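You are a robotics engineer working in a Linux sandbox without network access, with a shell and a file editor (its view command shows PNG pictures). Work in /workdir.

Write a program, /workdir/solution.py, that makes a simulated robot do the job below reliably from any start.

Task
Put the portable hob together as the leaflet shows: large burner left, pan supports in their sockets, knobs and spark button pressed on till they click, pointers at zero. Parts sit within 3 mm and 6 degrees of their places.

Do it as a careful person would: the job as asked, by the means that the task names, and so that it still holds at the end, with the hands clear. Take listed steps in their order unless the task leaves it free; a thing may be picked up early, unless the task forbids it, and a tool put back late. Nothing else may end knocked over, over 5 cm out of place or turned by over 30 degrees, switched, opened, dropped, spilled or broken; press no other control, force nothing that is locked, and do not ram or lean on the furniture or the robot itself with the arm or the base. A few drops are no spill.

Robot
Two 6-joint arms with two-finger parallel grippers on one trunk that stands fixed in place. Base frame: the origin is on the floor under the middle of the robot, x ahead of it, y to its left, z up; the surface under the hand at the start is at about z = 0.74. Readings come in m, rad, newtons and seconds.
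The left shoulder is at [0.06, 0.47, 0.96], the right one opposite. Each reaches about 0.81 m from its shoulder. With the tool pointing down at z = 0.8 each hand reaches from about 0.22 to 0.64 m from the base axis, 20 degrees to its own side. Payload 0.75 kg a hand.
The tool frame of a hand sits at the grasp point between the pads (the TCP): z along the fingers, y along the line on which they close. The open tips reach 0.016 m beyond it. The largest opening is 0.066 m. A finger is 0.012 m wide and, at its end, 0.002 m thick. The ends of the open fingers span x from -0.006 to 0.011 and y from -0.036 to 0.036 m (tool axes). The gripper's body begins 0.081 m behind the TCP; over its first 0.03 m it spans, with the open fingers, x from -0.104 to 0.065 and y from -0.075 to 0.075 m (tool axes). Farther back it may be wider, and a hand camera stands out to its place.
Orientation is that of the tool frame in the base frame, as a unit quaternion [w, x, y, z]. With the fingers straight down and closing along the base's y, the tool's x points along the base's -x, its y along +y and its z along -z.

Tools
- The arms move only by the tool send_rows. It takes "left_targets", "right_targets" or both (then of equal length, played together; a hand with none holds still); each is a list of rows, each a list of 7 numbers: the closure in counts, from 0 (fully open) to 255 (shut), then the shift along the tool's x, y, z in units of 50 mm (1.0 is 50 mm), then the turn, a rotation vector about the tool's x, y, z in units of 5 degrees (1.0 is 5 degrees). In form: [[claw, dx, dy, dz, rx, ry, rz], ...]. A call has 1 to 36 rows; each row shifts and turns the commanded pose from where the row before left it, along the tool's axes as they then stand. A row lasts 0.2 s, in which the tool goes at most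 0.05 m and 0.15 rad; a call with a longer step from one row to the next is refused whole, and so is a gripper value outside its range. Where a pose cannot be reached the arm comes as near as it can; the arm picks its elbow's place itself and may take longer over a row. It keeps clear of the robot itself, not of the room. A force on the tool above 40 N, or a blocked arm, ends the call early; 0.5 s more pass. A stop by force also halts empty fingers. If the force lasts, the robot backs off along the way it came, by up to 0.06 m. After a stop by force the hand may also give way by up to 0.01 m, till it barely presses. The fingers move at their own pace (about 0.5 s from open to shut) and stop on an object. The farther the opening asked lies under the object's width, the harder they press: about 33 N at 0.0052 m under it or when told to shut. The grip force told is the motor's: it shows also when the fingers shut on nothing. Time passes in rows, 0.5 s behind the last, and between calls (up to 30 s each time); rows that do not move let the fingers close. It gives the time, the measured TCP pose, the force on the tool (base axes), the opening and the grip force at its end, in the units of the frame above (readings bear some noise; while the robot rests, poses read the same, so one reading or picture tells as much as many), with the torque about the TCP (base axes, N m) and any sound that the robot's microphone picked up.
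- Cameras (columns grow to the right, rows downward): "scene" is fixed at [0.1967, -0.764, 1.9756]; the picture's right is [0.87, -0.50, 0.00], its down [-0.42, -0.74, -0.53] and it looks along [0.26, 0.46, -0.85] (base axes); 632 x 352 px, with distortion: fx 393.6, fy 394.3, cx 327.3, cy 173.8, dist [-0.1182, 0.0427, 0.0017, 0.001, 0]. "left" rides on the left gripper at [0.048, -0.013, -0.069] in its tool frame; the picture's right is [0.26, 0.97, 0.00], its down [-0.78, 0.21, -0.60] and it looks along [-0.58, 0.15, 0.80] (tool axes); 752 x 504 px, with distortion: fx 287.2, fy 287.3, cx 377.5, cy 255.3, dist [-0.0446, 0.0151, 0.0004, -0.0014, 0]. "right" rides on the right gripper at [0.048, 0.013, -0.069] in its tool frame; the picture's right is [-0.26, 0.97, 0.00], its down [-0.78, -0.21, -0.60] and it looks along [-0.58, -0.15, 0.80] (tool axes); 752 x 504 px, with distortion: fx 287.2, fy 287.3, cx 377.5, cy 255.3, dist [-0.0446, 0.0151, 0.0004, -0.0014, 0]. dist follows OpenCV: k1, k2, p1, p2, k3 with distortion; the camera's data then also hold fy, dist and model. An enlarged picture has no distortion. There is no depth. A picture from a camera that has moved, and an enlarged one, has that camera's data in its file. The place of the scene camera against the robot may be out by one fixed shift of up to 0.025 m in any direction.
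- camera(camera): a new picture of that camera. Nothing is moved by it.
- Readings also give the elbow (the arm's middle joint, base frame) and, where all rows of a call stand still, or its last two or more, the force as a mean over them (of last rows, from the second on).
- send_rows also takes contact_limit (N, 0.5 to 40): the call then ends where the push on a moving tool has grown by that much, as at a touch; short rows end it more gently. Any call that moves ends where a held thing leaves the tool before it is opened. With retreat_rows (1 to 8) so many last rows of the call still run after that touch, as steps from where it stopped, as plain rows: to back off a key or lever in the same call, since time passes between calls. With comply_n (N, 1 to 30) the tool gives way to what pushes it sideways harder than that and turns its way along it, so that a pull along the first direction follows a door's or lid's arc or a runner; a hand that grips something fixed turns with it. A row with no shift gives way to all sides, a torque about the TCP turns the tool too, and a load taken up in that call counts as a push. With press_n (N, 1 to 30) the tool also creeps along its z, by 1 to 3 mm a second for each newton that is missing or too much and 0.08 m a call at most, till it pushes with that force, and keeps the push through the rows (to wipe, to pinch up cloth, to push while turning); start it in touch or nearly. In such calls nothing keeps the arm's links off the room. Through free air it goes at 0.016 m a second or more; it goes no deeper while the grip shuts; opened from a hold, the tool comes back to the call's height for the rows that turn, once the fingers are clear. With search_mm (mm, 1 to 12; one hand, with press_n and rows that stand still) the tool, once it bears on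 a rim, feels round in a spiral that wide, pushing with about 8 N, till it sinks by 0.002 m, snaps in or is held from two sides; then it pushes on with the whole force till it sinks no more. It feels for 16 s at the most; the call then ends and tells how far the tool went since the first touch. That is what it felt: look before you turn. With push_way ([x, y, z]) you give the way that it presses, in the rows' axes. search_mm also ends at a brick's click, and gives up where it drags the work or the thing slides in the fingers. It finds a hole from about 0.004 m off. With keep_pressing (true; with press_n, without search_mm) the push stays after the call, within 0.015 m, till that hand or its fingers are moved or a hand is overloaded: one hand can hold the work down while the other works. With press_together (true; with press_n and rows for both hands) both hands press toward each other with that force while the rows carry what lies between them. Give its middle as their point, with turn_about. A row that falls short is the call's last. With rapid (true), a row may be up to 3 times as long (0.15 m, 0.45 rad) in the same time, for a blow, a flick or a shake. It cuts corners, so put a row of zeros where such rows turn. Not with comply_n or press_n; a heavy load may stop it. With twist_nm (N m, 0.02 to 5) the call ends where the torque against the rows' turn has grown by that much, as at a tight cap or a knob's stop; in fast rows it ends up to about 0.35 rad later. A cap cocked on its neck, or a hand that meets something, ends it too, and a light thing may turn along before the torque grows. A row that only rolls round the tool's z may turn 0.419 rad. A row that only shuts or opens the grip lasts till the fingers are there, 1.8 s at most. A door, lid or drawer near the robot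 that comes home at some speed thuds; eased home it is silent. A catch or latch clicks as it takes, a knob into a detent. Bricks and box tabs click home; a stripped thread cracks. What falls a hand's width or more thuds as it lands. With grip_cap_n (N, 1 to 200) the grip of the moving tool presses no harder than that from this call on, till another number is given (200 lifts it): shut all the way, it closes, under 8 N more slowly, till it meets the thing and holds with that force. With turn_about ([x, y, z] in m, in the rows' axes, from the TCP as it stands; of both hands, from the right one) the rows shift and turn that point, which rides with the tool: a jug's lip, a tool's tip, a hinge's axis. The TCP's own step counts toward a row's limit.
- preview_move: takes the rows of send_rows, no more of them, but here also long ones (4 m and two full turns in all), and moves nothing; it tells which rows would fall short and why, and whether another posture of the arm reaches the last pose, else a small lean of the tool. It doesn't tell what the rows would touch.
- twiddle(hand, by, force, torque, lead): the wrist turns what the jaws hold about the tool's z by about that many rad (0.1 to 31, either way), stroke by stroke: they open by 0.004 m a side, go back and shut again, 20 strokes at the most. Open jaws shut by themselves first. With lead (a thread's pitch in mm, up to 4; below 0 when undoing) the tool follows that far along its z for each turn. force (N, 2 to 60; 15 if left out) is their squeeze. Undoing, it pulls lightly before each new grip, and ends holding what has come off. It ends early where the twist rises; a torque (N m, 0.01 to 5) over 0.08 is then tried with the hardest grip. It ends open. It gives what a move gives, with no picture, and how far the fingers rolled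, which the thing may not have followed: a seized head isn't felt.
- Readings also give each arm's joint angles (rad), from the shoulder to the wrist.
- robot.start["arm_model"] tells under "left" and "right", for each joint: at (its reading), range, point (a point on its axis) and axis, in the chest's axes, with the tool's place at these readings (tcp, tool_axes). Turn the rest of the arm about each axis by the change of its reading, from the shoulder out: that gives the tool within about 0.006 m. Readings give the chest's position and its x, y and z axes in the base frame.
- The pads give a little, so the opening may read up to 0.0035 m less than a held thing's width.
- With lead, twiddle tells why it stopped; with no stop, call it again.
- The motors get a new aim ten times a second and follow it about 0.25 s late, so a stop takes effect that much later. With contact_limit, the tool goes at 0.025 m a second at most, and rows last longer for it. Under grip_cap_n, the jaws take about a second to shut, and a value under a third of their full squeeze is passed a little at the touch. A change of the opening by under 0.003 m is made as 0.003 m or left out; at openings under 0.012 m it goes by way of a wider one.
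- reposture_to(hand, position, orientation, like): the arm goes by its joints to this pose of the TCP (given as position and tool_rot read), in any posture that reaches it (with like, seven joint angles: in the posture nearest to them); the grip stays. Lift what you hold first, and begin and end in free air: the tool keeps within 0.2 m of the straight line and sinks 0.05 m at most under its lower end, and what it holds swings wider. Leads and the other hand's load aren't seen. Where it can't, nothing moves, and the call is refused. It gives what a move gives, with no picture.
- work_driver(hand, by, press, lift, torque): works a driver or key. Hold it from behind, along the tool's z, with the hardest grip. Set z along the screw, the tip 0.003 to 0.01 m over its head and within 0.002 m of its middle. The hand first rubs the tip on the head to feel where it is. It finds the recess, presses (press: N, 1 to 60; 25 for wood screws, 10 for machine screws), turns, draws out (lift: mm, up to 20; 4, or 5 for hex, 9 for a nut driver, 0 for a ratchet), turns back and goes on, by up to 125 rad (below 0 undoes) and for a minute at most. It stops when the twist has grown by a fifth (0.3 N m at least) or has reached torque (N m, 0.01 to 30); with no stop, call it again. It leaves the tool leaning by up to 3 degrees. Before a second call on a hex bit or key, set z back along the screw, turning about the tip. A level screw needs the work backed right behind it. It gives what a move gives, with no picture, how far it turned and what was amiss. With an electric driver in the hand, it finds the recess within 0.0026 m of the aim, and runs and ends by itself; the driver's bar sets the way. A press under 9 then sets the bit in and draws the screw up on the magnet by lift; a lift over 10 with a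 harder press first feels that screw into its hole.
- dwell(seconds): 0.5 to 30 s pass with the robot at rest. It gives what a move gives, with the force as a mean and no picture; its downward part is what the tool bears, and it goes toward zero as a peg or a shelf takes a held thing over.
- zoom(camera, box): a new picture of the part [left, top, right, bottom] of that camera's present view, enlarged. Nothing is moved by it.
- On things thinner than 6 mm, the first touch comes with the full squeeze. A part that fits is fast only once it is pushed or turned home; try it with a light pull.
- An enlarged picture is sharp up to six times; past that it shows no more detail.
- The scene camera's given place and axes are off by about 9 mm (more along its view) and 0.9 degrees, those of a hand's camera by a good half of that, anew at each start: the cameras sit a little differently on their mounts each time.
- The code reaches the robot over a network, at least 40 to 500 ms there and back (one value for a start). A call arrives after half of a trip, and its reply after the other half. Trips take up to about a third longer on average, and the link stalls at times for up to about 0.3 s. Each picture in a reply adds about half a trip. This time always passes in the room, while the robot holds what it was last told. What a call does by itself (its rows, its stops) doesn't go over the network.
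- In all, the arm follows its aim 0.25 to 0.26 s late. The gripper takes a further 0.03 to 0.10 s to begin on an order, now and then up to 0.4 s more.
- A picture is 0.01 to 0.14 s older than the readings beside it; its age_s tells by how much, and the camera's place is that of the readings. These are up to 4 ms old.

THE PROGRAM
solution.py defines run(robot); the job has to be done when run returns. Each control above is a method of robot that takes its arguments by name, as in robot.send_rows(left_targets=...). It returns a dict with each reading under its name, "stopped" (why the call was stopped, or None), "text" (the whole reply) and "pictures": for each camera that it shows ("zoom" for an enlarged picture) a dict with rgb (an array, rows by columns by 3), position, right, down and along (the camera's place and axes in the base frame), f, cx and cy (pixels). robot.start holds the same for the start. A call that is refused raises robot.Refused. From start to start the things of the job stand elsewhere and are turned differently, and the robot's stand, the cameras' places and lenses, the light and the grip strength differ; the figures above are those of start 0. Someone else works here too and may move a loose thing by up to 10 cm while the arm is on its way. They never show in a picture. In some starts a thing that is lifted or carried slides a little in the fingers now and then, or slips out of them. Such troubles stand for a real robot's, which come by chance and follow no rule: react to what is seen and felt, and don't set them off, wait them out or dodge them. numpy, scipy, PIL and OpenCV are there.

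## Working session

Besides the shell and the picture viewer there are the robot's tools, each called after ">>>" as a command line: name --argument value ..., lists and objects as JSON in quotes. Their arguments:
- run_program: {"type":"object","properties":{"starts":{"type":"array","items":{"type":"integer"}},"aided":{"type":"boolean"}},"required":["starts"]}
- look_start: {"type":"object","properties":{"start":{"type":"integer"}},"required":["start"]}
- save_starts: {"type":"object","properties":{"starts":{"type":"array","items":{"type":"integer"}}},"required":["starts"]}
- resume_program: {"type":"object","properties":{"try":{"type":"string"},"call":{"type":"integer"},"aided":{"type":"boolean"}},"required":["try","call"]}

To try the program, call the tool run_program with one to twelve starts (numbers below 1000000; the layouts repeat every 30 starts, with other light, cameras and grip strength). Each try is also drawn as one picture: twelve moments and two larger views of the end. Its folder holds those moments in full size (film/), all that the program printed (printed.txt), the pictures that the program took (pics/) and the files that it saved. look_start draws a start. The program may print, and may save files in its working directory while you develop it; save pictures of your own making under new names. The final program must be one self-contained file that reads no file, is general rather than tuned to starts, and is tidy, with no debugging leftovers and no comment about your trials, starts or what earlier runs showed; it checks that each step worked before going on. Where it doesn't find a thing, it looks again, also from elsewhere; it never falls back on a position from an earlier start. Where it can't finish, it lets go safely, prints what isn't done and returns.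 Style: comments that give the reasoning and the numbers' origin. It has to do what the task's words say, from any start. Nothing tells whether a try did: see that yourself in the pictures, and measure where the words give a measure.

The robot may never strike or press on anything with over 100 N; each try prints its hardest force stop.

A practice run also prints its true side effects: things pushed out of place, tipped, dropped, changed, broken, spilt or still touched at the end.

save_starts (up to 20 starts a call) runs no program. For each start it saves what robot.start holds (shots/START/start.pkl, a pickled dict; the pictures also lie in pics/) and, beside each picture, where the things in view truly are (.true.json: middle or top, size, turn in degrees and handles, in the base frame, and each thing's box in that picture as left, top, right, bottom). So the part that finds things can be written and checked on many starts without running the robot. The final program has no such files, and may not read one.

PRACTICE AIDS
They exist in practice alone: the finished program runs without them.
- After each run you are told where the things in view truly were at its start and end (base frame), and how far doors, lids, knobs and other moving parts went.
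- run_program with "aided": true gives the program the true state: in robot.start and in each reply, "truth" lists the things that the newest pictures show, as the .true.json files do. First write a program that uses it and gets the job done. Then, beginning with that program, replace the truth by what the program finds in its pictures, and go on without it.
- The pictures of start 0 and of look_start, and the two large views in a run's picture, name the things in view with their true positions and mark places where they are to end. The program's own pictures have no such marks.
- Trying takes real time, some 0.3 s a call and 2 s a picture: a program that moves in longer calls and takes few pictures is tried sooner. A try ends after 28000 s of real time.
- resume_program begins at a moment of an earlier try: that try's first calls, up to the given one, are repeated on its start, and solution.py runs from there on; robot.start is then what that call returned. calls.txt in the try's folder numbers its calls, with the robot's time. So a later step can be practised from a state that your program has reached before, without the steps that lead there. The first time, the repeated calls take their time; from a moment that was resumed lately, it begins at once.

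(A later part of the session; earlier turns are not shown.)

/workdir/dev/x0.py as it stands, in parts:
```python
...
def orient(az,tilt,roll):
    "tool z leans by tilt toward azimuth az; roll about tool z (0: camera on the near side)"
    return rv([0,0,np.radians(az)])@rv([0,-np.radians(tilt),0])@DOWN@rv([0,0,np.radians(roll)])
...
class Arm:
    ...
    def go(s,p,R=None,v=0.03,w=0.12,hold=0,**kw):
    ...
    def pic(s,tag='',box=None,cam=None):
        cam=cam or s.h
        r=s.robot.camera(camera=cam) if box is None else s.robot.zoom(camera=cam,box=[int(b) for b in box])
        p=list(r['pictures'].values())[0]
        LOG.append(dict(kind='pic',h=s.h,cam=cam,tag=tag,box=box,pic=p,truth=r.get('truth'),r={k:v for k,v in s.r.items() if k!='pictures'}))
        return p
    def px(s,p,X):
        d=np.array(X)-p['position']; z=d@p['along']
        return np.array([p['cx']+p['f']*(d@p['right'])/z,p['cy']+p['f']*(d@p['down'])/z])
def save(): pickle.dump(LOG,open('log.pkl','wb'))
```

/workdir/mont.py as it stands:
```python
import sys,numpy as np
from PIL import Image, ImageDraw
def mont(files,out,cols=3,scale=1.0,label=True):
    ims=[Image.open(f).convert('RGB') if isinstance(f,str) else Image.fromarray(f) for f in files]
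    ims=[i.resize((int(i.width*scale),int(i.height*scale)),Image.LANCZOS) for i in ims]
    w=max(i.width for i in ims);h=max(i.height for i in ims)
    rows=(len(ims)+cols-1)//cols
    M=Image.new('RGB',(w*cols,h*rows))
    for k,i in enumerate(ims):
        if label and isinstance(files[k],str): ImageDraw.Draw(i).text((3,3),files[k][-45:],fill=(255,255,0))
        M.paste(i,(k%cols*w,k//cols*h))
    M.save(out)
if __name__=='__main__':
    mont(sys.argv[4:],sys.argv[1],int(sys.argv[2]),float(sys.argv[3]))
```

>>> run_program --starts '[0]' --aided true

```text
start 0: the program ran to its end; ended at 130 s after 107 calls; force stops 0; side effects: none; picture: runs/005_start0/film.png
truly, at the start (base frame, m): portable hob middle [0.561, -0.106, 0.776], turned -87.0 degrees; drip liner middle [0.457, 0.29, 0.755], turned -89.0 degrees; large burner head middle [0.575, 0.168, 0.765], turned -89.0 degrees; large flame ring middle [0.567, -0.358, 0.756], turned -90.0 degrees; large burner cap middle [0.479, -0.358, 0.754], turned -90.0 degrees; pan support middle [0.442, -0.482, 0.779], turned -90.0 degrees; drip liner middle [0.617, 0.294, 0.755], turned -89.0 degrees; small burner head middle [0.66, 0.17, 0.765], turned -89.0 degrees; small flame ring middle [0.402, -0.358, 0.756], turned -90.0 degrees; small burner cap middle [0.649, -0.358, 0.754], turned -90.0 degrees; pan support middle [0.612, -0.482, 0.779], turned -90.0 degrees; hob knob middle [0.5, 0.161, 0.761], turned -64.0 degrees; hob knob middle [0.405, 0.159, 0.761], turned -129.0 degrees; spark button middle [0.452, 0.2, 0.757], turned -179.0 degrees; drip liner board middle [0.538, 0.247, 0.752], turned -89.0 degrees; pan support board middle [0.527, -0.44, 0.744], turned -90.0 degrees
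truly, at the end (base frame, m): portable hob middle [0.561, -0.106, 0.776], turned -87.0 degrees; drip liner middle [0.457, 0.29, 0.755], turned -89.0 degrees; large burner head middle [0.575, 0.168, 0.765], turned -89.0 degrees; large flame ring middle [0.567, -0.358, 0.756], turned -90.0 degrees; large burner cap middle [0.479, -0.358, 0.754], turned -90.0 degrees; pan support middle [0.442, -0.482, 0.779], turned -90.0 degrees; drip liner middle [0.617, 0.294, 0.755], turned -89.0 degrees; small burner head middle [0.66, 0.17, 0.765], turned -89.0 degrees; small flame ring middle [0.402, -0.358, 0.756], turned -90.0 degrees; small burner cap middle [0.649, -0.358, 0.754], turned -90.0 degrees; pan support middle [0.612, -0.482, 0.779], turned -90.0 degrees; hob knob middle [0.5, 0.161, 0.761], turned -64.0 degrees; drip liner board middle [0.538, 0.247, 0.752], turned -89.0 degrees; pan support board middle [0.527, -0.44, 0.744], turned -90.0 degrees
003  1.346  0.232]  
left t 91.2 cmd [0.45 0.2  0.88] err mm [-3.1  1.9  1.6] deg [-0.1  0.5  0.3] F [-5.6  3.4  0. ] q [0.604 0.496 0.    1.468 0.005 1.187 0.08 ]  
left t 93.3 cmd [0.5  0.3  0.86] err mm [-1.2  0.1  3.5] deg [-0.5  0.   0.2] F [ 0.6 -0.3  2.1] q [ 0.367  0.513  0.     1.501  0.007  1.126 -0.157]  
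left t 95.4 cmd [0.5  0.2  0.85] err mm [-3.5 -1.7 -6.7] deg [ 0.2  1.2 -0. ] F [ 6.  -3.3 -1.3] q [ 0.559  0.504  0.     1.635 -0.003  0.674  0.037]  
left t 99.4 cmd [0.55 0.2  0.86] err mm [-3.5 -1.7  0.5] deg [-0.3  0.3  0.2] F [-5.5  2.7 -0.4] q [ 0.504  0.595  0.     1.414  0.017  0.787 -1.599]  
left t 102.9 cmd [0.55 0.2  0.86] err mm [ -2.2  -1.4 -11.5] deg [-0.1  1.3  0.1] F [ 5.9 -3.7 -2.8] q [ 0.501  0.585  0.     1.494  0.033  0.648 -2.92 ]  
left t 105.2 cmd [0.45 0.2  0.86] err mm [-0.3  0.2 -6.9] deg [-0.   1.1  0.2] F [ 5.2 -3.5 -2.8] q [ 0.618  0.346  0.     1.897 -0.07   0.476 -2.726]  
left t 107.4 cmd [0.45 0.25 1.  ] err mm [-1.5  1.3 -8.8] deg [-0.1  1.2  0.2] F [ 1.2 -1.4 -3.2] q [ 0.504  0.056  0.     1.792  0.023  0.874 -2.904]  
left t 110.1 cmd [0.45 0.05 0.95] err mm [-2.8  3.5 -1.1] deg [-0.   0.4  0.2] F [-5.2  4.4  0.1] q [ 0.829  0.44   0.     1.414 -0.028  0.77  -2.817]  
left t 112.2 cmd [0.55 0.   0.92] err mm [-2.6  1.3  0.2] deg [0.1 0.4 0.3] F [-5.9  5.4  0.2] q [ 0.761  0.806  0.     0.918  0.023  0.759 -2.909]  
left t 114.3 cmd [ 0.47 -0.02  0.87] err mm [-0.5 -3.8  7.1] deg [-0.6 -0.6  0. ] F [-0.4  0.4  1.6] q [ 0.892  0.827  0.     0.953 -0.058  0.913 -2.749]  
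left t 117.8 cmd [0.45 0.   0.9 ] err mm [ -1.4  -0.7 -14.4] deg [ 1.2  0.9 -0.3] F [ 3.7 -4.  -2. ] q [ 0.892  0.777  0.     0.984 -0.042  1.059 -1.456]  
left t 121.8 cmd [0.42 0.   0.9 ] err mm [  0.5   0.5 -13.4] deg [ 1.   0.8 -0.3] F [ 6.7 -8.5 -1.1] q [ 0.929  0.763  0.     0.993 -0.038  1.15   0.148]  
left t 123.5 cmd [0.42 0.   0.9 ] err mm [  0.    0.9 -13.1] deg [ 1.   0.9 -0.1] F [ 1.8 -1.7 -2.6] q [ 0.929  0.763  0.     0.993 -0.037  1.154  0.148]  
0.05
left t 125.6 cmd [0.42 0.   0.9 ] err mm [ -0.1   0.8 -12.8] deg [ 1.   0.8 -0.1] F [ 6.7 -9.3 -1.6] q [ 0.929  0.761  0.     0.995 -0.037  1.152  0.148]  
0.035
left t 127.5 cmd [0.42 0.   0.9 ] err mm [ -0.1   0.9 -13. ] deg [ 1.   0.8 -0.1] F [ 6.6 -9.5 -1. ] q [ 0.929  0.759  0.     0.998 -0.037  1.148  0.148]  
0.019
left t 129.4 cmd [0.42 0.   0.9 ] err mm [ -0.1   0.9 -13.1] deg [ 1.   0.8 -0.3] F [ 7.2 -8.8 -0.8] q [ 0.929  0.757  0.     1.    -0.037  1.145  0.148]  
0.0
```

```bash
cd /workdir; d=$(ls -d runs/* | tail -1); echo $d; cut -c1-200 $d/printed.txt
```

```text
runs/005_start0
left t 3.0 cmd [0.35 0.35 1.  ] err mm [ 0.1 -1.5 -1.2] deg [-0.5  0.8  0.1] F [ 5.2 -2.2  1.2] q [ 0.394 -0.11   0.     1.902  0.003  1.372  0.391]  
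right t 5.4 cmd [ 0.45 -0.2   0.95] err mm [-2.6 -0.4  1.4] deg [0.  0.  0.2] F [-6.  -3.6 -0.1] q [ 0.609  0.424  0.     1.34   0.     1.379 -0.003]  
right t 6.4 cmd [ 0.452 -0.2    0.95 ] err mm [-2.   0.6  1.6] deg [ 0.2 -0.2  0.2] F [-5.1 -3.8 -0.4] q [ 0.607  0.429  0.     1.33   0.     1.377 -0.005]  
right t 7.4 cmd [ 0.454 -0.2    0.95 ] err mm [-2.2  0.3  1.2] deg [ 0.2 -0.2  0.2] F [-5.8 -2.9 -0.9] q [ 0.604  0.435  0.     1.325  0.     1.377 -0.009]  
right t 8.4 cmd [ 0.456 -0.2    0.95 ] err mm [-2.4  1.4  1.3] deg [ 0.2 -0.2  0.2] F [-4.6 -3.7 -0.9] q [ 0.604  0.442  0.     1.312  0.     1.382 -0.009]  
right t 9.3 cmd [ 0.458 -0.2    0.95 ] err mm [-2.2  0.7  0.5] deg [ 0.2 -0.3  0. ] F [-5.  -3.6 -0.4] q [ 0.6    0.447  0.     1.307  0.     1.382 -0.012]  
right t 10.3 cmd [ 0.46 -0.2   0.95] err mm [-2.3 -0.1  1.6] deg [ 0.2 -0.3  0. ] F [-5.4 -3.8 -1.5] q [ 0.597  0.45   0.     1.297  0.     1.389 -0.016]  
right t 11.3 cmd [ 0.462 -0.2    0.95 ] err mm [-1.9  0.3  0.8] deg [ 0.2 -0.3  0. ] F [-5.9 -3.9 -0.8] q [ 0.593  0.459  0.     1.286  0.     1.391 -0.017]  
right t 12.2 cmd [ 0.46 -0.2   0.95] err mm [0.1 0.3 0.8] deg [ 0.2 -0.3  0. ] F [-0.5  0.4  0.1] q [ 0.593  0.459  0.     1.286  0.     1.393 -0.017]  
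right t 13.2 cmd [ 0.458 -0.2    0.95 ] err mm [ 0.9 -0.4 -1.1] deg [-0.   0.1  0. ] F [4.1 2.7 1.7] q [ 0.593  0.459  0.     1.292  0.     1.393 -0.017]  
right t 14.2 cmd [ 0.456 -0.2    0.95 ] err mm [ 1.2 -1.5 -4. ] deg [-0.2  0.3  0. ] F [4.3 3.9 0.7] q [ 0.595  0.459  0.     1.302  0.     1.389 -0.017]  
right t 15.2 cmd [ 0.454 -0.2    0.95 ] err mm [ 2.  -1.4 -4.9] deg [-0.3  0.5  0. ] F [ 4.7  2.4 -0.8] q [ 0.595  0.459  0.     1.306  0.002  1.388 -0.016]  
right t 16.1 cmd [ 0.452 -0.2    0.95 ] err mm [ 1.6 -1.7 -7.4] deg [-0.6  1.   0. ] F [7.  3.4 0.8] q [ 0.599  0.459  0.     1.314  0.002  1.388 -0.014]  
right t 17.1 cmd [ 0.45 -0.2   0.95] err mm [ 1.4 -1.3 -8.2] deg [-0.6  1.   0. ] F [7.6 5.7 0. ] q [ 0.602  0.456  0.     1.321  0.002  1.386 -0.01 ]  
right t 18.1 cmd [ 0.45  -0.198  0.95 ] err mm [ 0.2 -1.8 -8.2] deg [-0.6  1.   0. ] F [ 4.7  3.7 -1.5] q [ 0.606  0.456  0.     1.321  0.002  1.386 -0.007]  
right t 19.1 cmd [ 0.45  -0.196  0.95 ] err mm [-0.7 -1.9 -7.9] deg [-0.6  1.   0.2] F [ 2.   2.1 -1.2] q [ 0.611  0.456  0.     1.321  0.002  1.386 -0.003]  
right t 20.0 cmd [ 0.45  -0.194  0.95 ] err mm [-0.4 -2.1 -6.1] deg [-0.4  0.7  0. ] F [-2.1 -1.4 -1.9] q [0.613 0.456 0.    1.316 0.002 1.386 0.   ]  
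right t 21.0 cmd [ 0.45  -0.192  0.95 ] err mm [-0.3 -1.7 -4.1] deg [-0.1  0.4  0.1] F [-3.3 -2.2 -2.4] q [0.616 0.454 0.    1.311 0.002 1.386 0.003]  
right t 22.0 cmd [ 0.45 -0.19  0.95] err mm [-0.3 -2.  -2.6] deg [-0.1  0.3  0. ] F [-3.4 -2.9 -2.4] q [0.62  0.454 0.    1.304 0.002 1.389 0.007]  
right t 22.9 cmd [ 0.45  -0.188  0.95 ] err mm [-0.3 -2.4 -0.7] deg [-0.1  0.2  0. ] F [-4.2 -2.2 -1.5] q [0.621 0.456 0.    1.299 0.002 1.393 0.009]  
right t 23.9 cmd [ 0.45 -0.19  0.95] err mm [-0.2 -0.4 -0.6] deg [-0.1  0.2  0. ] F [-3.3 -2.5 -1. ] q [0.621 0.456 0.    1.297 0.002 1.393 0.009]  
right t 24.9 cmd [ 0.45  -0.192  0.95 ] err mm [ 0.   1.4 -0.5] deg [-0.1  0.2  0. ] F [0.7 0.9 0.4] q [0.621 0.456 0.    1.297 0.002 1.393 0.009]  
right t 25.9 cmd [ 0.45  -0.194  0.95 ] err mm [ 0.5  1.5 -1. ] deg [-0.1  0.3  0. ] F [3.8 2.4 1.6] q [0.618 0.456 0.    1.299 0.002 1.393 0.005]  
right t 26.8 cmd [ 0.45  -0.196  0.95 ] err mm [-0.4  1.5 -3.8] deg [-0.3  0.6  0. ] F [5.1 4.3 1.2] q [0.614 0.454 0.    1.309 0.002 1.391 0.002]  
right t 27.8 cmd [ 0.45  -0.198  0.95 ] err mm [-0.3  0.8 -6.3] deg [-0.5  0.9  0. ] F [6.8 4.7 0.2] q [ 0.611  0.454  0.     1.318  0.002  1.388 -0.002]  
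right t 28.8 cmd [ 0.45 -0.2   0.95] err mm [-0.2  0.8 -7.6] deg [-0.6  1.   0. ] F [ 6.8  4.4 -0.1] q [ 0.606  0.454  0.     1.323  0.002  1.386 -0.005]  
right t 29.8 cmd [ 0.45  -0.2    0.952] err mm [-0.2  0.8 -9.5] deg [-0.6  1.   0. ] F [ 3.3  2.2 -1.7] q [ 0.606  0.454  0.     1.323  0.002  1.384 -0.005]  
right t 30.7 cmd [ 0.45  -0.2    0.954] err mm [ -0.8   0.1 -11.1] deg [-0.7  1.1  0. ] F [ 1.9  0.9 -1.9] q [ 0.606  0.452  0.     1.323  0.002  1.389 -0.005]  
right t 31.9 cmd [ 0.45  -0.2    0.956] err mm [ -1.2  -0.2 -12.7] deg [-0.7  1.2  0. ] F [ 3.4  1.5 -2.3] q [ 0.606  0.452  0.     1.323  0.002  1.391 -0.005]  
right t 32.9 cmd [ 0.45  -0.2    0.958] err mm [ -1.4  -0.3 -13.1] deg [-0.8  1.3  0. ] F [ 1.7 -0.2 -2.5] q [ 0.606  0.45   0.     1.319  0.002  1.4   -0.005]  
right t 33.8 cmd [ 0.45 -0.2   0.96] err mm [ -1.5  -0.3 -12.5] deg [-0.8  1.3  0. ] F [ 1.5  0.9 -2.7] q [ 0.606  0.449  0.     1.314  0.002  1.407 -0.005]  
right t 34.8 cmd [ 0.45  -0.2    0.962] err mm [ -1.2   0.  -12.8] deg [-0.8  1.3  0. ] F [ 0.7  0.1 -3.2] q [ 0.606  0.449  0.     1.309  0.002  1.41  -0.005]  
right t 35.8 cmd [ 0.45 -0.2   0.96] err mm [ -1.1   0.  -10.4] deg [-0.7  1.2  0. ] F [ 2.   1.9 -2.7] q [ 0.606  0.449  0.     1.309  0.002  1.412 -0.005]  
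right t 36.8 cmd [ 0.45  -0.2    0.958] err mm [-0.5  0.3 -8.2] deg [-0.6  1.   0. ] F [ 3.6  4.2 -0.1] q [ 0.606  0.447  0.     1.307  0.002  1.407 -0.005]  
right t 37.7 cmd [ 0.45  -0.2    0.956] err mm [ 0.5  0.8 -6.1] deg [-0.4  0.8  0. ] F [6.1 4.1 0.8] q [ 0.606  0.447  0.     1.309  0.002  1.401 -0.007]  
right t 38.7 cmd [ 0.45  -0.2    0.954] err mm [ 0.   0.6 -6.1] deg [-0.4  0.8  0. ] F [5.4 5.1 1.1] q [ 0.606  0.447  0.     1.316  0.002  1.396 -0.007]  
right t 39.7 cmd [ 0.45  -0.2    0.952] err mm [ 0.   0.7 -4.7] deg [-0.4  0.7  0. ] F [5.3 3.9 1.2] q [ 0.606  0.447  0.     1.318  0.002  1.391 -0.007]  
right t 40.6 cmd [ 0.45 -0.2   0.95] err mm [ 0.3  1.2 -3.4] deg [-0.3  0.5  0. ] F [4.5 2.8 1.6] q [ 0.606  0.447  0.     1.321  0.002  1.386 -0.007]  
right t 43.4 cmd [ 0.45 -0.2   0.95] err mm [ 0.2  1.1 -3.5] deg [-0.3  0.5  0. ] F [3.8 2.3 1. ] q [ 0.606  0.447  0.     1.321  0.002  1.386 -0.007]  
right t 45.4 cmd [ 0.45 -0.1   0.92] err mm [-0.9 -0.1  2.3] deg [-0.3  0.3 -0.1] F [-4.4 -4.2  0. ] q [ 0.759  0.564  0.     1.218  0.005  1.196 -0.028]  
right t 47.5 cmd [ 0.5 -0.2  0.9] err mm [-0.7  0.4  1.2] deg [0.1 0.3 0. ] F [-4.6 -2.3 -0.2] q [0.55  0.627 0.    1.169 0.005 1.349 0.024]  
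right t 50.5 cmd [ 0.5 -0.2  0.9] err mm [-0.5  0.4  1.2] deg [ 0.2  0.3 -0.1] F [-5.1 -2.1 -0.6] q [ 0.55   0.628  0.     1.168  0.003  1.351 -1.019]  
right t 53.6 cmd [ 0.52 -0.18  0.9 ] err mm [  0.1  -0.1 -10.3] deg [-0.6  1.1 -0.2] F [ 7.5  4.6 -1.7] q [ 0.565  0.628  0.     1.213 -0.009  1.147 -2.047]  
right t 56.3 cmd [ 0.55 -0.15  0.92] err mm [-1.4 -2.2 -3.5] deg [-0.3  0.9 -0.4] F [-5.1 -3.5 -0.8] q [ 0.583  0.627  0.     1.155 -0.023  1.026 -2.806]  
right t 58.5 cmd [ 0.58 -0.05  0.92] err mm [-1.7 -0.1 -1.4] deg [-0.2  0.4  0. ] F [-6.6 -6.3  0.6] q [ 0.695  0.803  0.     0.911 -0.063  0.827 -2.77 ]  
right t 60.1 cmd [ 0.58 -0.05  0.98] err mm [-0.5  0.  -3.8] deg [-0.3  0.5  0. ] F [-5.9 -5.9 -2.7] q [ 0.695  0.794  0.     0.735 -0.058  1.014 -2.78 ]  
right t 62.2 cmd [ 0.5 -0.1  1. ] err mm [  0.    0.3 -12. ] deg [-0.9  1.  -0.1] F [6.5 5.  0.3] q [ 0.721  0.396  0.     1.374 -0.089  0.789 -2.726]  
right t 64.7 cmd [ 0.55 -0.2   0.86] err mm [ 0.4 -0.3  2.2] deg [0.1 0.2 0.2] F [-5.4 -3.3  0. ] q [ 0.499  0.6    0.     1.396  0.017  0.798 -2.918]  
right t 66.8 cmd [ 0.45 -0.2   0.86] err mm [ 0.5  0.2 -6.7] deg [-0.6  1.  -0.1] F [ 5.   3.2 -2. ] q [ 0.62   0.38   0.     1.812 -0.056  0.623 -2.744]  
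right t 68.9 cmd [ 0.45 -0.1   0.88] err mm [ 0.1 -0.5  0.8] deg [-0.1 -0.1  0.2] F [-4.7 -4.7 -0.8] q [ 0.792  0.51   0.     1.491 -0.127  0.81  -2.539]  
right t 71.8 cmd [ 0.45 -0.3   0.95] err mm [-0.2  3.  -4.2] deg [0.1 0.8 0. ] F [ 1.9  1.6 -1.8] q [ 0.461  0.094  0.     1.883 -0.122  0.845 -2.529]  
right t 74.2 cmd [ 0.55 -0.4   0.88] err mm [-2.1  1.5  0.1] deg [0.5 0.6 0.1] F [-3.9 -0.9  0.6] q [ 0.136  0.379  0.     1.71   0.033  0.716 -2.939]  
right t 76.5 cmd [ 0.42 -0.4   0.88] err mm [ 0.2  1.3 -4.2] deg [ 0.4  1.1 -0. ] F [ 6.   0.9 -1.9] q [ 0.194  0.042  0.     2.227  0.007  0.541 -2.864]  
right t 80.2 cmd [ 0.42 -0.48  0.9 ] err mm [-1.6  2.   1.1] deg [ 0.5 -0.1  0.1] F [-5.3  1.5  0. ] q [-0.026  0.129  0.     1.962  0.009  1.051 -1.78 ]  
right t 84.5 cmd [ 0.42 -0.4   0.9 ] err mm [-2.2 -0.4  1.3] deg [0.5 0.  0.2] F [-4.5 -1.8 -2.1] q [0.187 0.147 0.    1.937 0.01  1.058 0.178]  
right t 86.5 cmd [ 0.35 -0.48  0.86] err mm [-0.2  2.1 -2.5] deg [0.4 0.7 0.2] F [ 3.8  0.6 -1.7] q [-0.044 -0.133  0.     2.524  0.059  0.415 -0.096]  
right t 88.4 cmd [ 0.35 -0.4   1.  ] err mm [-2.6 -1.5  0.5] deg [ 0.2 -0.3 -0.1] F [-3.3 -0.9 -1.1] q [ 0.232 -0.19   0.     1.981  0.003  1.346  0.232]  
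left t 91.2 cmd [0.45 0.2  0.88] err mm [-3.1  1.9  1.6] deg [-0.1  0.5  0.3] F [-5.6  3.4  0. ] q [0.604 0.496 0.    1.468 0.005 1.187 0.08 ]  
left t 93.3 cmd [0.5  0.3  0.86] err mm [-1.2  0.1  3.5] deg [-0.5  0.   0.2] F [ 0.6 -0.3  2.1] q [ 0.367  0.513  0.     1.501  0.007  1.126 -0.157]  
left t 95.4 cmd [0.5  0.2  0.85] err mm [-3.5 -1.7 -6.7] deg [ 0.2  1.2 -0. ] F [ 6.  -3.3 -1.3] q [ 0.559  0.504  0.     1.635 -0.003  0.674  0.037]  
left t 99.4 cmd [0.55 0.2  0.86] err mm [-3.5 -1.7  0.5] deg [-0.3  0.3  0.2] F [-5.5  2.7 -0.4] q [ 0.504  0.595  0.     1.414  0.017  0.787 -1.599]  
left t 102.9 cmd [0.55 0.2  0.86] err mm [ -2.2  -1.4 -11.5] deg [-0.1  1.3  0.1] F [ 5.9 -3.7 -2.8] q [ 0.501  0.585  0.     1.494  0.033  0.648 -2.92 ]  
left t 105.2 cmd [0.45 0.2  0.86] err mm [-0.3  0.2 -6.9] deg [-0.   1.1  0.2] F [ 5.2 -3.5 -2.8] q [ 0.618  0.346  0.     1.897 -0.07   0.476 -2.726]  
left t 107.4 cmd [0.45 0.25 1.  ] err mm [-1.5  1.3 -8.8] deg [-0.1  1.2  0.2] F [ 1.2 -1.4 -3.2] q [ 0.504  0.056  0.     1.792  0.023  0.874 -2.904]  
left t 110.1 cmd [0.45 0.05 0.95] err mm [-2.8  3.5 -1.1] deg [-0.   0.4  0.2] F [-5.2  4.4  0.1] q [ 0.829  0.44   0.     1.414 -0.028  0.77  -2.817]  
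left t 112.2 cmd [0.55 0.   0.92] err mm [-2.6  1.3  0.2] deg [0.1 0.4 0.3] F [-5.9  5.4  0.2] q [ 0.761  0.806  0.     0.918  0.023  0.759 -2.909]  
left t 114.3 cmd [ 0.47 -0.02  0.87] err mm [-0.5 -3.8  7.1] deg [-0.6 -0.6  0. ] F [-0.4  0.4  1.6] q [ 0.892  0.827  0.     0.953 -0.058  0.913 -2.749]  
left t 117.8 cmd [0.45 0.   0.9 ] err mm [ -1.4  -0.7 -14.4] deg [ 1.2  0.9 -0.3] F [ 3.7 -4.  -2. ] q [ 0.892  0.777  0.     0.984 -0.042  1.059 -1.456]  
left t 121.8 cmd [0.42 0.   0.9 ] err mm [  0.5   0.5 -13.4] deg [ 1.   0.8 -0.3] F [ 6.7 -8.5 -1.1] q [ 0.929  0.763  0.     0.993 -0.038  1.15   0.148]  
left t 123.5 cmd [0.42 0.   0.9 ] err mm [  0.    0.9 -13.1] deg [ 1.   0.9 -0.1] F [ 1.8 -1.7 -2.6] q [ 0.929  0.763  0.     0.993 -0.037  1.154  0.148]  
0.05
left t 125.6 cmd [0.42 0.   0.9 ] err mm [ -0.1   0.8 -12.8] deg [ 1.   0.8 -0.1] F [ 6.7 -9.3 -1.6] q [ 0.929  0.761  0.     0.995 -0.037  1.152  0.148]  
0.035
left t 127.5 cmd [0.42 0.   0.9 ] err mm [ -0.1   0.9 -13. ] deg [ 1.   0.8 -0.1] F [ 6.6 -9.5 -1. ] q [ 0.929  0.759  0.     0.998 -0.037  1.148  0.148]  
0.019
left t 129.4 cmd [0.42 0.   0.9 ] err mm [ -0.1   0.9 -13.1] deg [ 1.   0.8 -0.3] F [ 7.2 -8.8 -0.8] q [ 0.929  0.757  0.     1.    -0.037  1.145  0.148]  
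0.0
```

```bash
cd /workdir; d=runs/005_start0/pics; ls $d | grep png | tr '\n' ' '; python3 mont.py v/m.png 3 0.85 $(ls $d/*right.png | sed -n '3,4p;7,8p;11,13p;15,16p')
```

```text
000_left.png 000_right.png 000_scene.png 004_right.png 050_right.png 052_right.png 055_right.png 057_right.png 060_right.png 062_right.png 064_right.png 067_right.png 069_right.png 071_right.png 074_right.png 076_right.png 079_right.png 081_right.png 084_right.png 086_right.png 089_right.png 092_left.png 095_left.png 097_left.png 100_left.png 102_left.png 105_left.png 107_left.png 109_left.png 112_left.png 114_left.png 116_left.png 119_left.png 121_left.png 123_left.png 125_left.png 128_left.png 
```

View /workdir/v/m.png

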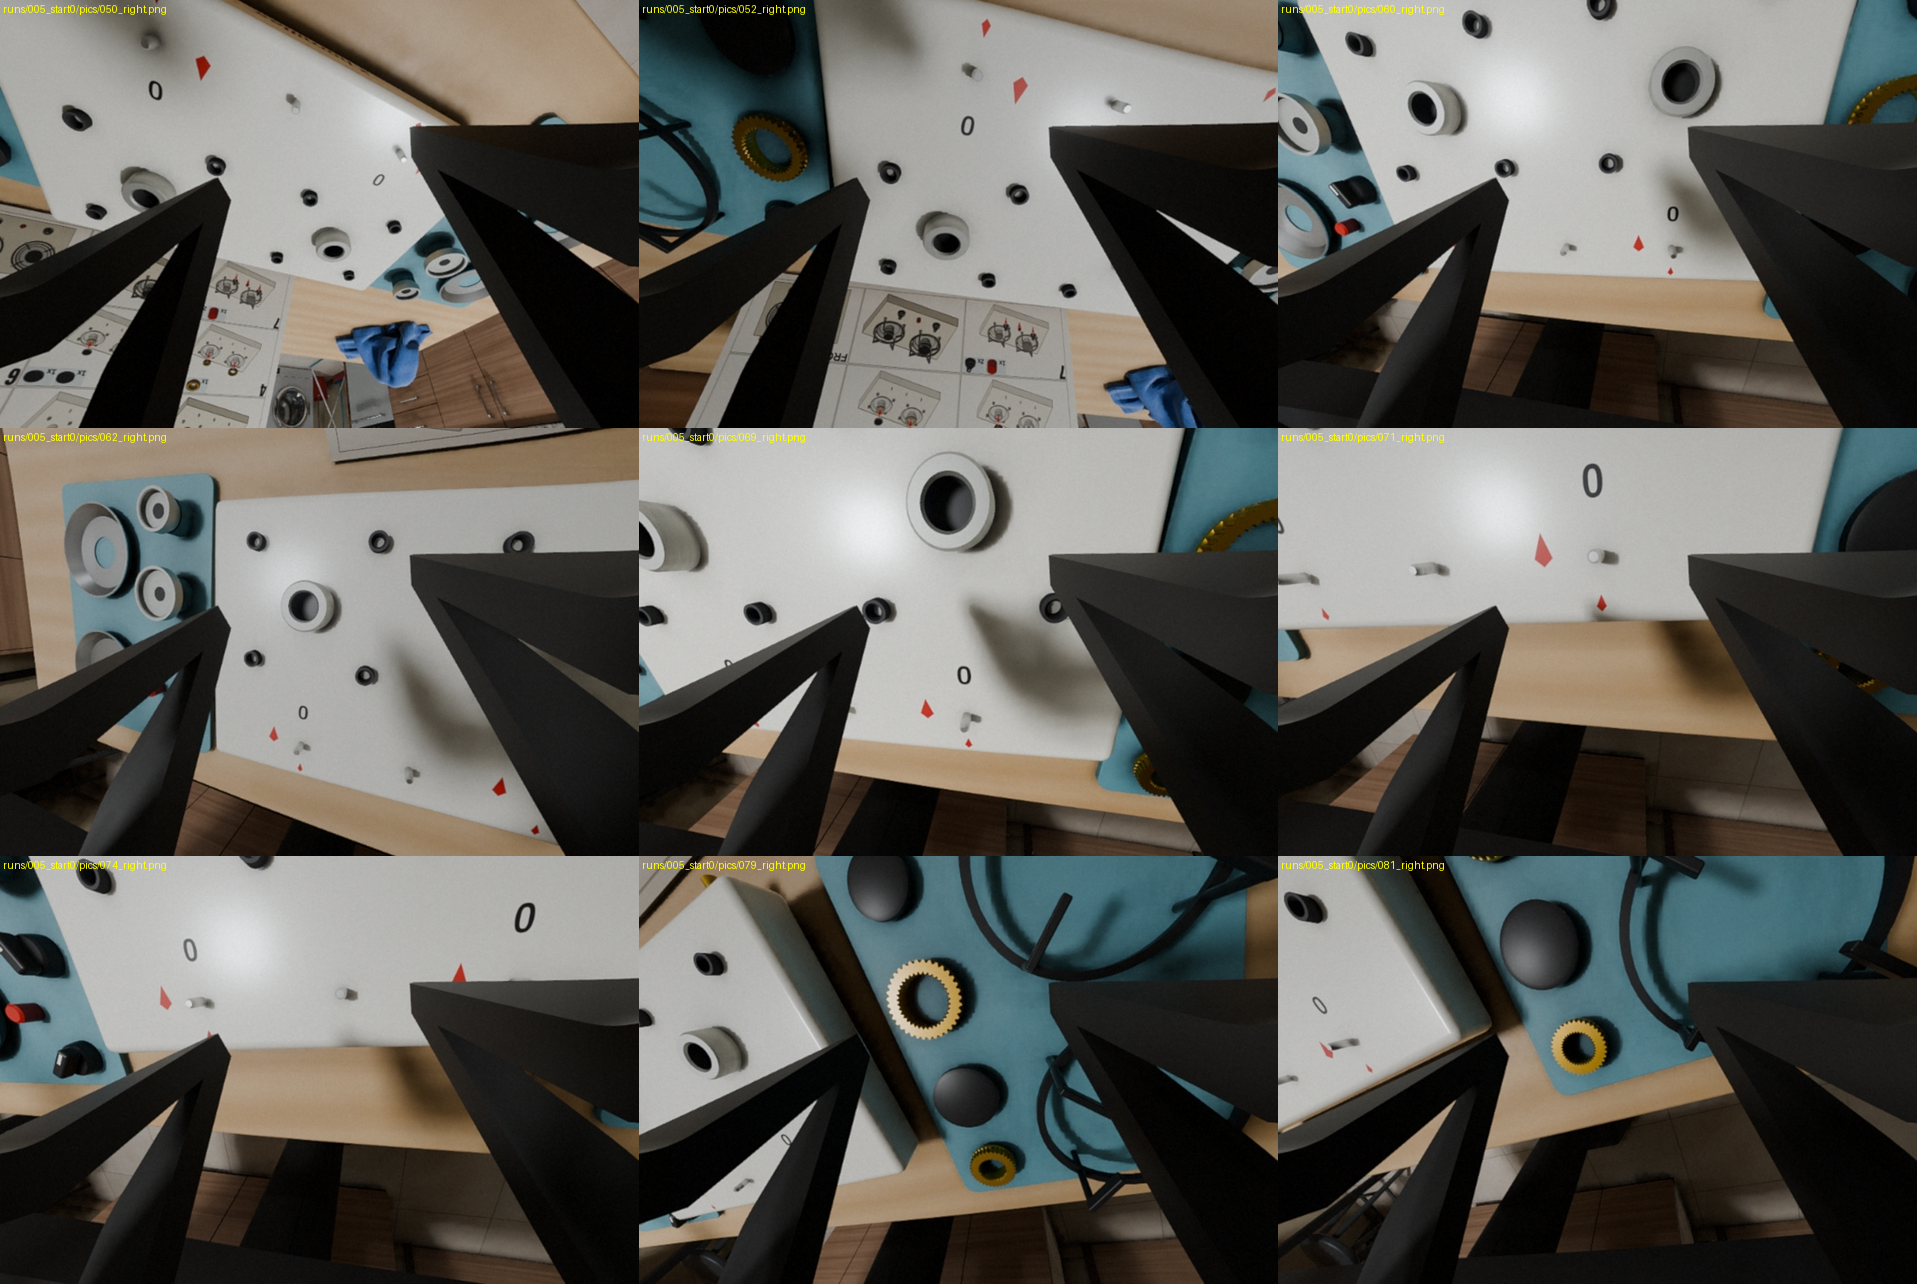

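```bash
cd /workdir; cat > dev/kin.py <<'E'
import numpy as np
from scipy.spatial.transform import Rotation as Rot
def rv(v): return Rot.from_rotvec(v).as_matrix()
def lg(R): return Rot.from_matrix(R).as_rotvec()
def q2R(q): return Rot.from_quat([q[1],q[2],q[3],q[0]]).as_matrix()
J6=[0,1,3,4,5,6]
class Kin:
    def __init__(s,start,h):
        m=start['arm_model'][h]; c=np.array(start['chest position'])
        s.at=np.array(m['at'])[J6]; s.pt=np.array(m['point'])[J6]+[0,0,0.96]; s.ax=np.array(m['axis'])[J6]; s.ax/=np.linalg.norm(s.ax,axis=1)[:,None]
        s.lim=np.array(m['range'])[J6]; s.tcp=np.array(m['tcp'])+[0,0,0.96]; s.R0=Rot.from_matrix(np.array(m['tool_axes']).T).as_matrix()
    def fk(s,q):
        R=np.eye(3);t=np.zeros(3);A=[];P=[]
        for i in range(6):
            A.append(R@s.ax[i]);P.append(R@s.pt[i]+t)
            Ri=rv(s.ax[i]*(q[i]-s.at[i])); t=t+R@(s.pt[i]-Ri@s.pt[i]); R=R@Ri
        p=R@s.tcp+t; A=np.array(A);P=np.array(P)
        return p,R@s.R0,np.vstack([np.cross(A,p-P).T,A.T])
    def ik(s,p,R,q):
        q=np.array(q,float)
        for _ in range(50):
            pp,RR,J=s.fk(q); e=np.r_[p-pp,lg(R@RR.T)]
            if np.abs(e).max()<1e-7: break
            dq=np.linalg.solve(J.T@J+1e-6*np.eye(6),J.T@e); q+=dq/max(1,np.abs(dq).max()/0.3)
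        return q,np.abs(e).max()
E
cat > a1.py <<'E'
import pickle,sys,numpy as np
sys.path.insert(0,'dev')
from kin import *
np.set_printoptions(precision=1,suppress=True,linewidth=200)
st=pickle.load(open('shots/0/start.pkl','rb')); L=pickle.load(open('runs/005_start0/log.pkl','rb'))
K={h:Kin(st,h) for h in('left','right')}; last={}
for e in L:
    if e['kind']!='move': continue
    h=e['h'];r=e['r'];q=np.array(r[h+'_joint angles'])[J6];k=K[h]
    p,R,J=k.fk(q)
    q,_=k.ik(np.array(r[h+'_position']),q2R(r[h+'_tool_rot']),q)
    qc,err=k.ik(e['cp'],e['cR'],q)
    tau=J.T@np.r_[r[h+'_ft_force'],r[h+'_ft_torque']]
    dq=qc-last.get(h,(qc,q))[0]; dm=q-last.get(h,(qc,q))[1]; last[h]=(qc,q)
    print(h[0],'dcmd',' '.join('%5.0f'%x for x in dq*1e3),'| lag',' '.join('%5.1f'%x for x in (qc-q)*1e3),'| tau',' '.join('%5.1f'%x for x in tau),'%.1f'%(np.linalg.norm(p-r[h+'_position'])*1e3))
E
python3 a1.py | awk 'NR<=27 || NR>38'
```

```text
l dcmd     0     0     0     0     0     0 | lag   3.8  -9.4   6.0 -13.0  -6.4   4.5 | tau   0.0   0.0  -1.7   0.0  -0.9  -0.0 0.6
r dcmd     0     0     0     0     0     0 | lag  -2.4   9.3 -10.2   0.0   0.9   0.5 | tau   0.2   0.3   2.0   0.0   1.6   0.0 0.5
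r dcmd    -2     6    -9    -0     4    -2 | lag  -3.1   8.9  -8.8  -0.7   4.4  -0.1 | tau  -0.1   0.2   1.7  -0.1   1.2   0.0 0.6
r dcmd    -2     6   -10    -0     4    -2 | lag  -2.8   9.8 -11.8  -0.8   6.4   0.2 | tau   0.4   0.3   1.7   0.1   1.1  -0.0 0.4
r dcmd    -2     6   -10    -0     4    -2 | lag  -4.9   8.3  -9.0  -0.8   5.2  -1.9 | tau  -0.3   0.3   1.6  -0.2   1.0   0.0 0.2
r dcmd    -2     6   -10    -0     4    -2 | lag  -3.7  10.0 -14.6  -0.2  10.9  -3.3 | tau  -0.1   0.1   1.5  -0.0   1.1   0.0 0.1
r dcmd    -2     6   -10    -0     4    -2 | lag  -2.4  12.7 -15.3  -0.2   8.9  -2.0 | tau  -0.1   0.6   2.0  -0.1   1.2   0.0 0.4
r dcmd    -2     6   -10    -0     4    -2 | lag  -2.6  10.2 -14.0  -0.2  10.1  -2.2 | tau   0.1   0.3   1.8  -0.1   1.2  -0.1 0.6
r dcmd     2    -6    10     0    -4     2 | lag  -0.3   4.2  -4.1  -0.2   6.3   0.1 | tau   0.3  -0.1  -0.0   0.1  -0.0  -0.0 0.7
r dcmd     2    -6    10     0    -4     2 | lag   2.0  -4.0   2.8  -0.6  -0.7   2.5 | tau  -0.0  -0.7  -1.6  -0.1  -0.8  -0.0 0.8
r dcmd     2    -6    10     0    -4     2 | lag   3.9  -7.8  -0.9   0.2   2.4   4.3 | tau   0.4  -0.3  -1.5   0.1  -1.0  -0.0 0.3
r dcmd     2    -6    10     0    -4     2 | lag   5.2 -13.7   5.7  -1.0  -2.1   5.7 | tau  -0.3   0.3  -1.1  -0.2  -1.0  -0.0 0.2
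r dcmd     2    -6    10     0    -4     2 | lag   5.7 -21.0   8.8  -2.0  -8.1   6.4 | tau  -0.5  -0.4  -2.1  -0.3  -1.4  -0.0 0.7
r dcmd     2    -6     9     0    -4     2 | lag   4.8 -21.7   7.2  -2.0  -5.8   5.6 | tau   0.2  -0.0  -2.3   0.0  -1.7   0.0 0.6
r dcmd     3     4    -7     0     2     3 | lag   4.2 -17.2  -0.1  -2.1  -3.0   5.0 | tau   0.2   0.7  -1.0   0.0  -1.1  -0.0 0.7
r dcmd     3     4    -7     0     3     3 | lag   3.3 -14.1  -4.0  -2.2  -2.1   6.6 | tau   0.3   0.6  -0.3   0.1  -0.5  -0.0 0.8
r dcmd     3     4    -7     0     3     3 | lag   4.1  -8.7  -6.6  -2.4   1.4   4.9 | tau   0.1   0.8   1.1  -0.1   0.4  -0.0 0.6
r dcmd     3     4    -7     0     3     3 | lag   3.6  -3.9  -7.7  -2.5   3.9   5.0 | tau   0.1   1.0   1.6  -0.0   0.6   0.0 0.1
r dcmd     3     4    -7     0     3     3 | lag   3.8  -0.8  -7.6  -1.9   2.6   4.5 | tau  -0.1   1.1   1.7  -0.1   0.7  -0.0 0.8
r dcmd     3     4    -7     0     3     3 | lag   4.2   2.7  -6.9  -1.3   0.3   4.8 | tau   0.3   0.6   1.5   0.1   0.8  -0.0 1.0
r dcmd    -3    -4     7    -0    -3    -3 | lag   1.0  -1.7   0.7  -1.3  -2.8   1.6 | tau  -0.1   0.4   1.2  -0.0   0.7  -0.0 0.4
r dcmd    -3    -4     7    -0    -3    -3 | lag  -1.9  -6.0   8.1  -1.3  -5.9  -1.2 | tau   0.2  -0.2  -0.4   0.0  -0.2   0.0 0.5
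r dcmd    -3    -4     7    -0    -3    -3 | lag  -1.2  -9.3  11.8  -1.9  -8.1  -0.5 | tau  -0.1  -0.7  -1.5  -0.1  -0.8   0.0 0.7
r dcmd    -3    -4     7    -0    -3    -3 | lag  -2.3 -13.1   8.4  -1.8  -7.3  -1.6 | tau   0.3  -0.5  -1.9   0.0  -1.1   0.0 0.5
r dcmd    -3    -4     7    -0    -3    -3 | lag  -1.1 -18.3   8.1  -1.6  -8.2  -0.4 | tau  -0.0  -0.1  -2.1  -0.0  -1.5   0.0 0.6
r dcmd    -3    -4     7    -0    -2    -3 | lag  -0.7 -20.9   7.8  -2.1  -7.2   0.1 | tau  -0.1   0.1  -1.9  -0.1  -1.4   0.0 0.2
r dcmd    -0    -1    -5    -0     6    -0 | lag  -0.7 -22.1   3.4  -2.1  -1.6   0.1 | tau  -0.0   0.7  -0.6  -0.1  -0.9   0.0 0.4
r dcmd     0     0    -0    -0     0     0 | lag  -1.2 -12.4   8.2  -1.1  -5.9  -0.6 | tau  -0.1  -0.4  -1.3  -0.1  -0.7  -0.0 0.3
r dcmd   152   129  -102     5  -201   -24 | lag  -1.1  -0.8  10.1   0.3 -16.9  -2.2 | tau   0.0   0.4   1.7  -0.0   1.3  -0.0 0.6
r dcmd  -207    65   -55    -5   165    56 | lag  -0.2   0.0   4.0  -3.1  -7.3   0.8 | tau   0.2   0.4   1.4   0.1   1.0   0.0 0.2
r dcmd     0    -0     1    -1    -1 -1047 | lag   0.9  -0.7   5.3  -5.5  -7.9   0.7 | tau   0.5   0.6   1.5   0.2   1.0  -0.0 0.3
r dcmd    15   -24    53    -8  -204 -1030 | lag   0.5 -25.5  11.9  -0.8  -8.1  -3.1 | tau  -0.1   0.5  -1.7  -0.1  -1.5  -0.0 0.7
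r dcmd    20    20   -73   -17  -121  -758 | lag   2.4  -4.3  -0.8  -2.0 -10.6  -4.4 | tau  -0.1   0.9   2.0  -0.1   1.4  -0.0 0.2
r dcmd   108   180  -245   -40  -195    40 | lag  -1.2   0.4  -2.7  -1.6  -5.2   0.1 | tau  -0.5   0.1   1.8  -0.0   1.6   0.0 0.4
r dcmd     0   -16  -171     9   187   -14 | lag  -0.3  -7.8   5.8  -1.1  -8.6   0.4 | tau  -0.6   1.5   2.2  -0.2   1.5  -0.0 0.6
r dcmd    28  -410   636   -33  -223    56 | lag  -0.8 -20.6   0.7   1.5  -4.1  -2.6 | tau  -0.2   0.2  -1.8  -0.1  -1.2   0.0 0.4
r dcmd  -220   225    29   101     3  -183 | lag   2.7   1.8   5.2  -7.3  -8.5   9.9 | tau  -0.2   0.5   1.8  -0.1   1.0  -0.0 0.5
r dcmd   118  -244   423   -68  -177   166 | lag   0.6 -22.0  15.1  -2.6 -14.1   1.2 | tau  -0.1   0.5  -1.4  -0.0  -0.8   0.0 0.7
r dcmd   174   153  -336   -69   197   205 | lag   0.5   2.2  -1.1   0.9  -0.6   3.1 | tau  -0.1   0.8   2.2   0.1   1.1   0.0 1.2
r dcmd  -337  -432   402    -2    31     9 | lag  -3.9 -14.2   6.4  -7.9  -3.5   0.2 | tau   0.3   0.6  -0.3   0.0  -0.5  -0.0 0.4
r dcmd  -319   300  -180   148  -137  -402 | lag   0.8   1.4   0.5 -16.2 -11.6  11.1 | tau  -0.1   0.2   1.3  -0.1   0.9  -0.1 0.6
r dcmd    59  -354   524   -35  -170    84 | lag   3.0 -17.4   9.4 -22.8  -9.0  18.6 | tau  -0.1   0.3  -1.6   0.0  -0.9   0.0 0.4
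r dcmd  -223   112  -281    14   518  1075 | lag  -0.6   7.6  -6.4 -10.1   0.5   6.9 | tau   0.5   0.1   1.6   0.2   0.8  -0.0 0.6
r dcmd   220    20   -27     1     9  1965 | lag   4.2   9.4  -8.2  -9.0   0.3  12.7 | tau  -0.3   0.9   2.0  -0.2   0.8  -0.1 0.4
r dcmd  -237  -301   600    38  -647  -269 | lag  -2.4 -11.7   4.3 -16.8  -4.7  13.8 | tau   0.2   0.3  -0.9   0.1  -0.4  -0.0 0.2
r dcmd   282   -32  -558   -38   939   314 | lag   4.6  14.2 -12.6  -2.6   5.2   3.1 | tau  -0.0   0.1   1.1  -0.0   0.6  -0.0 0.2
l dcmd   207   622  -451    10  -184  -313 | lag   2.3   9.7 -10.8  -7.0  -5.1  -1.0 | tau   0.2   0.5   2.1   0.1   1.3  -0.0 0.8
l dcmd  -237    20    39    -0   -59  -237 | lag   2.6  10.4  -5.2  -8.6  -2.4   2.2 | tau   0.0  -0.9  -0.6  -0.0   0.1   0.0 0.3
l dcmd   186   -34   143   -17  -458   197 | lag  -3.8 -14.3   4.1 -11.1 -10.1   3.1 | tau  -0.2   0.1  -1.8  -0.0  -1.0   0.0 0.8
l dcmd   -53   112  -237    27   124 -1642 | lag  -4.5   6.9 -10.2  -4.6   1.5  -5.6 | tau   0.2   0.7   1.9   0.1   1.0   0.0 0.9
l dcmd    -1   -39    96     6  -144 -1315 | lag  -0.3 -22.8   3.4 -17.5   0.1   6.0 | tau   0.3   0.9  -1.2   0.0  -0.9  -0.0 0.5
l dcmd   123  -234   403  -108  -166   207 | lag   4.6 -17.5   5.5 -24.3  -2.3  18.1 | tau  -0.1   0.8  -1.2  -0.0  -0.7   0.0 0.7
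l dcmd  -112  -283  -120    99   400  -188 | lag   6.6 -10.2 -12.8 -16.7   5.5   9.2 | tau   0.3   1.3   0.6   0.1  -0.2  -0.0 0.7
l dcmd   319   406  -389   -39  -104    77 | lag   1.9  11.7 -21.2  -5.7   4.9   0.2 | tau   0.5   0.2   1.9   0.1   1.3  -0.0 0.3
l dcmd   -70   365  -488    55   -16   -98 | lag  -1.7   9.6 -14.8   2.4  -1.0  -9.4 | tau   0.1   0.3   1.7  -0.0   1.4  -0.0 0.8
l dcmd   128    18    55   -77   156   163 | lag  -5.6   6.7   7.0   5.1   1.6  -7.8 | tau   0.0  -1.1  -0.6   0.0  -0.2   0.0 0.6
l dcmd     2   -88    40    13   136  1302 | lag  -2.6 -31.2  14.6   0.2  -9.6   3.1 | tau  -0.1   0.6  -0.8  -0.1  -1.1  -0.1 0.7
l dcmd    40   -12     5     1    96  1608 | lag   1.9 -28.0   9.8  -2.5  -3.2   7.2 | tau  -0.1  -0.1  -2.3  -0.1  -2.0  -0.0 0.8
l dcmd     0    -0     0    -0    -0     0 | lag   1.9 -26.6   8.4  -3.3  -5.2   4.8 | tau  -0.2   1.2   0.1  -0.1  -0.5  -0.0 1.0
l dcmd    -0     0    -0     0     0    -0 | lag   1.3 -25.0   6.2  -2.0  -2.9   3.8 | tau   0.2   0.3  -2.1   0.1  -2.0  -0.0 0.7
l dcmd     0    -0     0    -0    -0     0 | lag   1.4 -24.8   5.2  -2.1  -2.1   3.9 | tau   0.3  -0.1  -2.4   0.1  -2.1   0.0 0.7
l dcmd     0    -0     0    -0    -0     0 | lag   1.5 -24.7   4.7  -2.4  -1.5   6.7 | tau  -0.2  -0.1  -2.4  -0.1  -2.0  -0.0 1.2
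```

```bash
cd /workdir; cat dev/x0.py > solution.py; cat >> solution.py <<'E'
import sys,io
def run(robot):
    L,R=Arm(robot,'left'),Arm(robot,'right')
    sys.stdout=open('log.txt','w')
    def look(A,p,o,targets):
        A.go(p,orient(*o),hold=3); pic=A.pic('wide')
        for name,X,rad in targets:
            u=A.px(pic,X); d=(np.array(X)-pic['position'])@pic['along']; w=max(pic['f']*(rad+0.02)/d,42)
            A.pic(name,box=[max(0,u[0]-1.5*w),max(0,u[1]-w),min(752,u[0]+1.5*w),min(504,u[1]+w)])
    try:
        L.go([0.35,0.35,1.0],hold=3)
        look(R,[0.47,-0.21,0.875],(30,20,0),[('spindleR',[0.48,-0.2,0.8],0.01),('bossR',[0.6,-0.19,0.8],0.03)])
        look(R,[0.45,-0.13,0.85],(45,25,0),[('spindleM',[0.475,-0.11,0.8],0.005)])
        look(R,[0.45,-0.2,0.845],(0,25,0),[('spindleR',[0.48,-0.2,0.8],0.005)])
        R.go([0.45,-0.25,0.9],orient(10,10,0))
        look(R,[0.40,-0.36,0.82],(0,25,0),[('smallring',[0.402,-0.358,0.756],0.025),('largecap',[0.479,-0.358,0.754],0.03)])
        look(R,[0.35,-0.36,0.80],(0,30,0),[('smallring',[0.402,-0.358,0.756],0.025),('largecap',[0.479,-0.358,0.754],0.03)])
        R.go([0.33,-0.42,0.9],orient(0,20,0))
        look(R,[0.33,-0.48,0.84],(0,25,0),[('support',[0.442,-0.482,0.779],0.07)])
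        R.go([0.33,-0.48,0.92],orient(0,10,-80))
        look(R,[0.42,-0.48,0.92],(0,25,-165),[('support',[0.442,-0.482,0.779],0.07)])
        look(R,[0.53,-0.36,0.86],(0,30,-165),[('largering',[0.567,-0.358,0.756],0.03)])
        look(R,[0.44,-0.2,0.86],(30,30,-165),[('spindleR',[0.48,-0.2,0.8],0.005)])
        look(R,[0.44,-0.12,0.86],(40,30,-165),[('spindleM',[0.475,-0.11,0.8],0.005)])
        look(R,[0.55,-0.19,0.88],(30,30,-165),[('bossR',[0.6,-0.19,0.8],0.03)])
        R.go([0.35,-0.4,1.0],orient(0,0,0))
        L.go([0.35,0.25,0.9],orient(-20,20,0))
        look(L,[0.36,0.17,0.81],(-20,28,0),[('knob',[0.405,0.159,0.761],0.018),('button',[0.452,0.2,0.757],0.01)])
        look(L,[0.37,0.29,0.81],(-10,28,0),[('liner',[0.457,0.29,0.755],0.06)])
        L.go([0.45,0.25,0.88],orient(-30,20,0))
        look(L,[0.53,0.22,0.82],(-40,28,0),[('largehead',[0.575,0.168,0.765],0.03),('smallhead',[0.66,0.17,0.765],0.022)])
        L.go([0.5,0.25,0.9],orient(-30,20,80))
        look(L,[0.54,0.19,0.87],(-30,30,165),[('largehead',[0.575,0.168,0.765],0.03)])
        look(L,[0.46,0.18,0.85],(-30,30,165),[('knob',[0.5,0.161,0.761],0.018)])
        look(L,[0.42,0.3,0.88],(-30,30,165),[('liner',[0.457,0.29,0.755],0.06)])
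        look(L,[0.44,0.0,0.86],(-45,30,165),[('spindleL',[0.47,-0.02,0.8],0.005)])
    finally: save()
E
```

```text
(no output)
```

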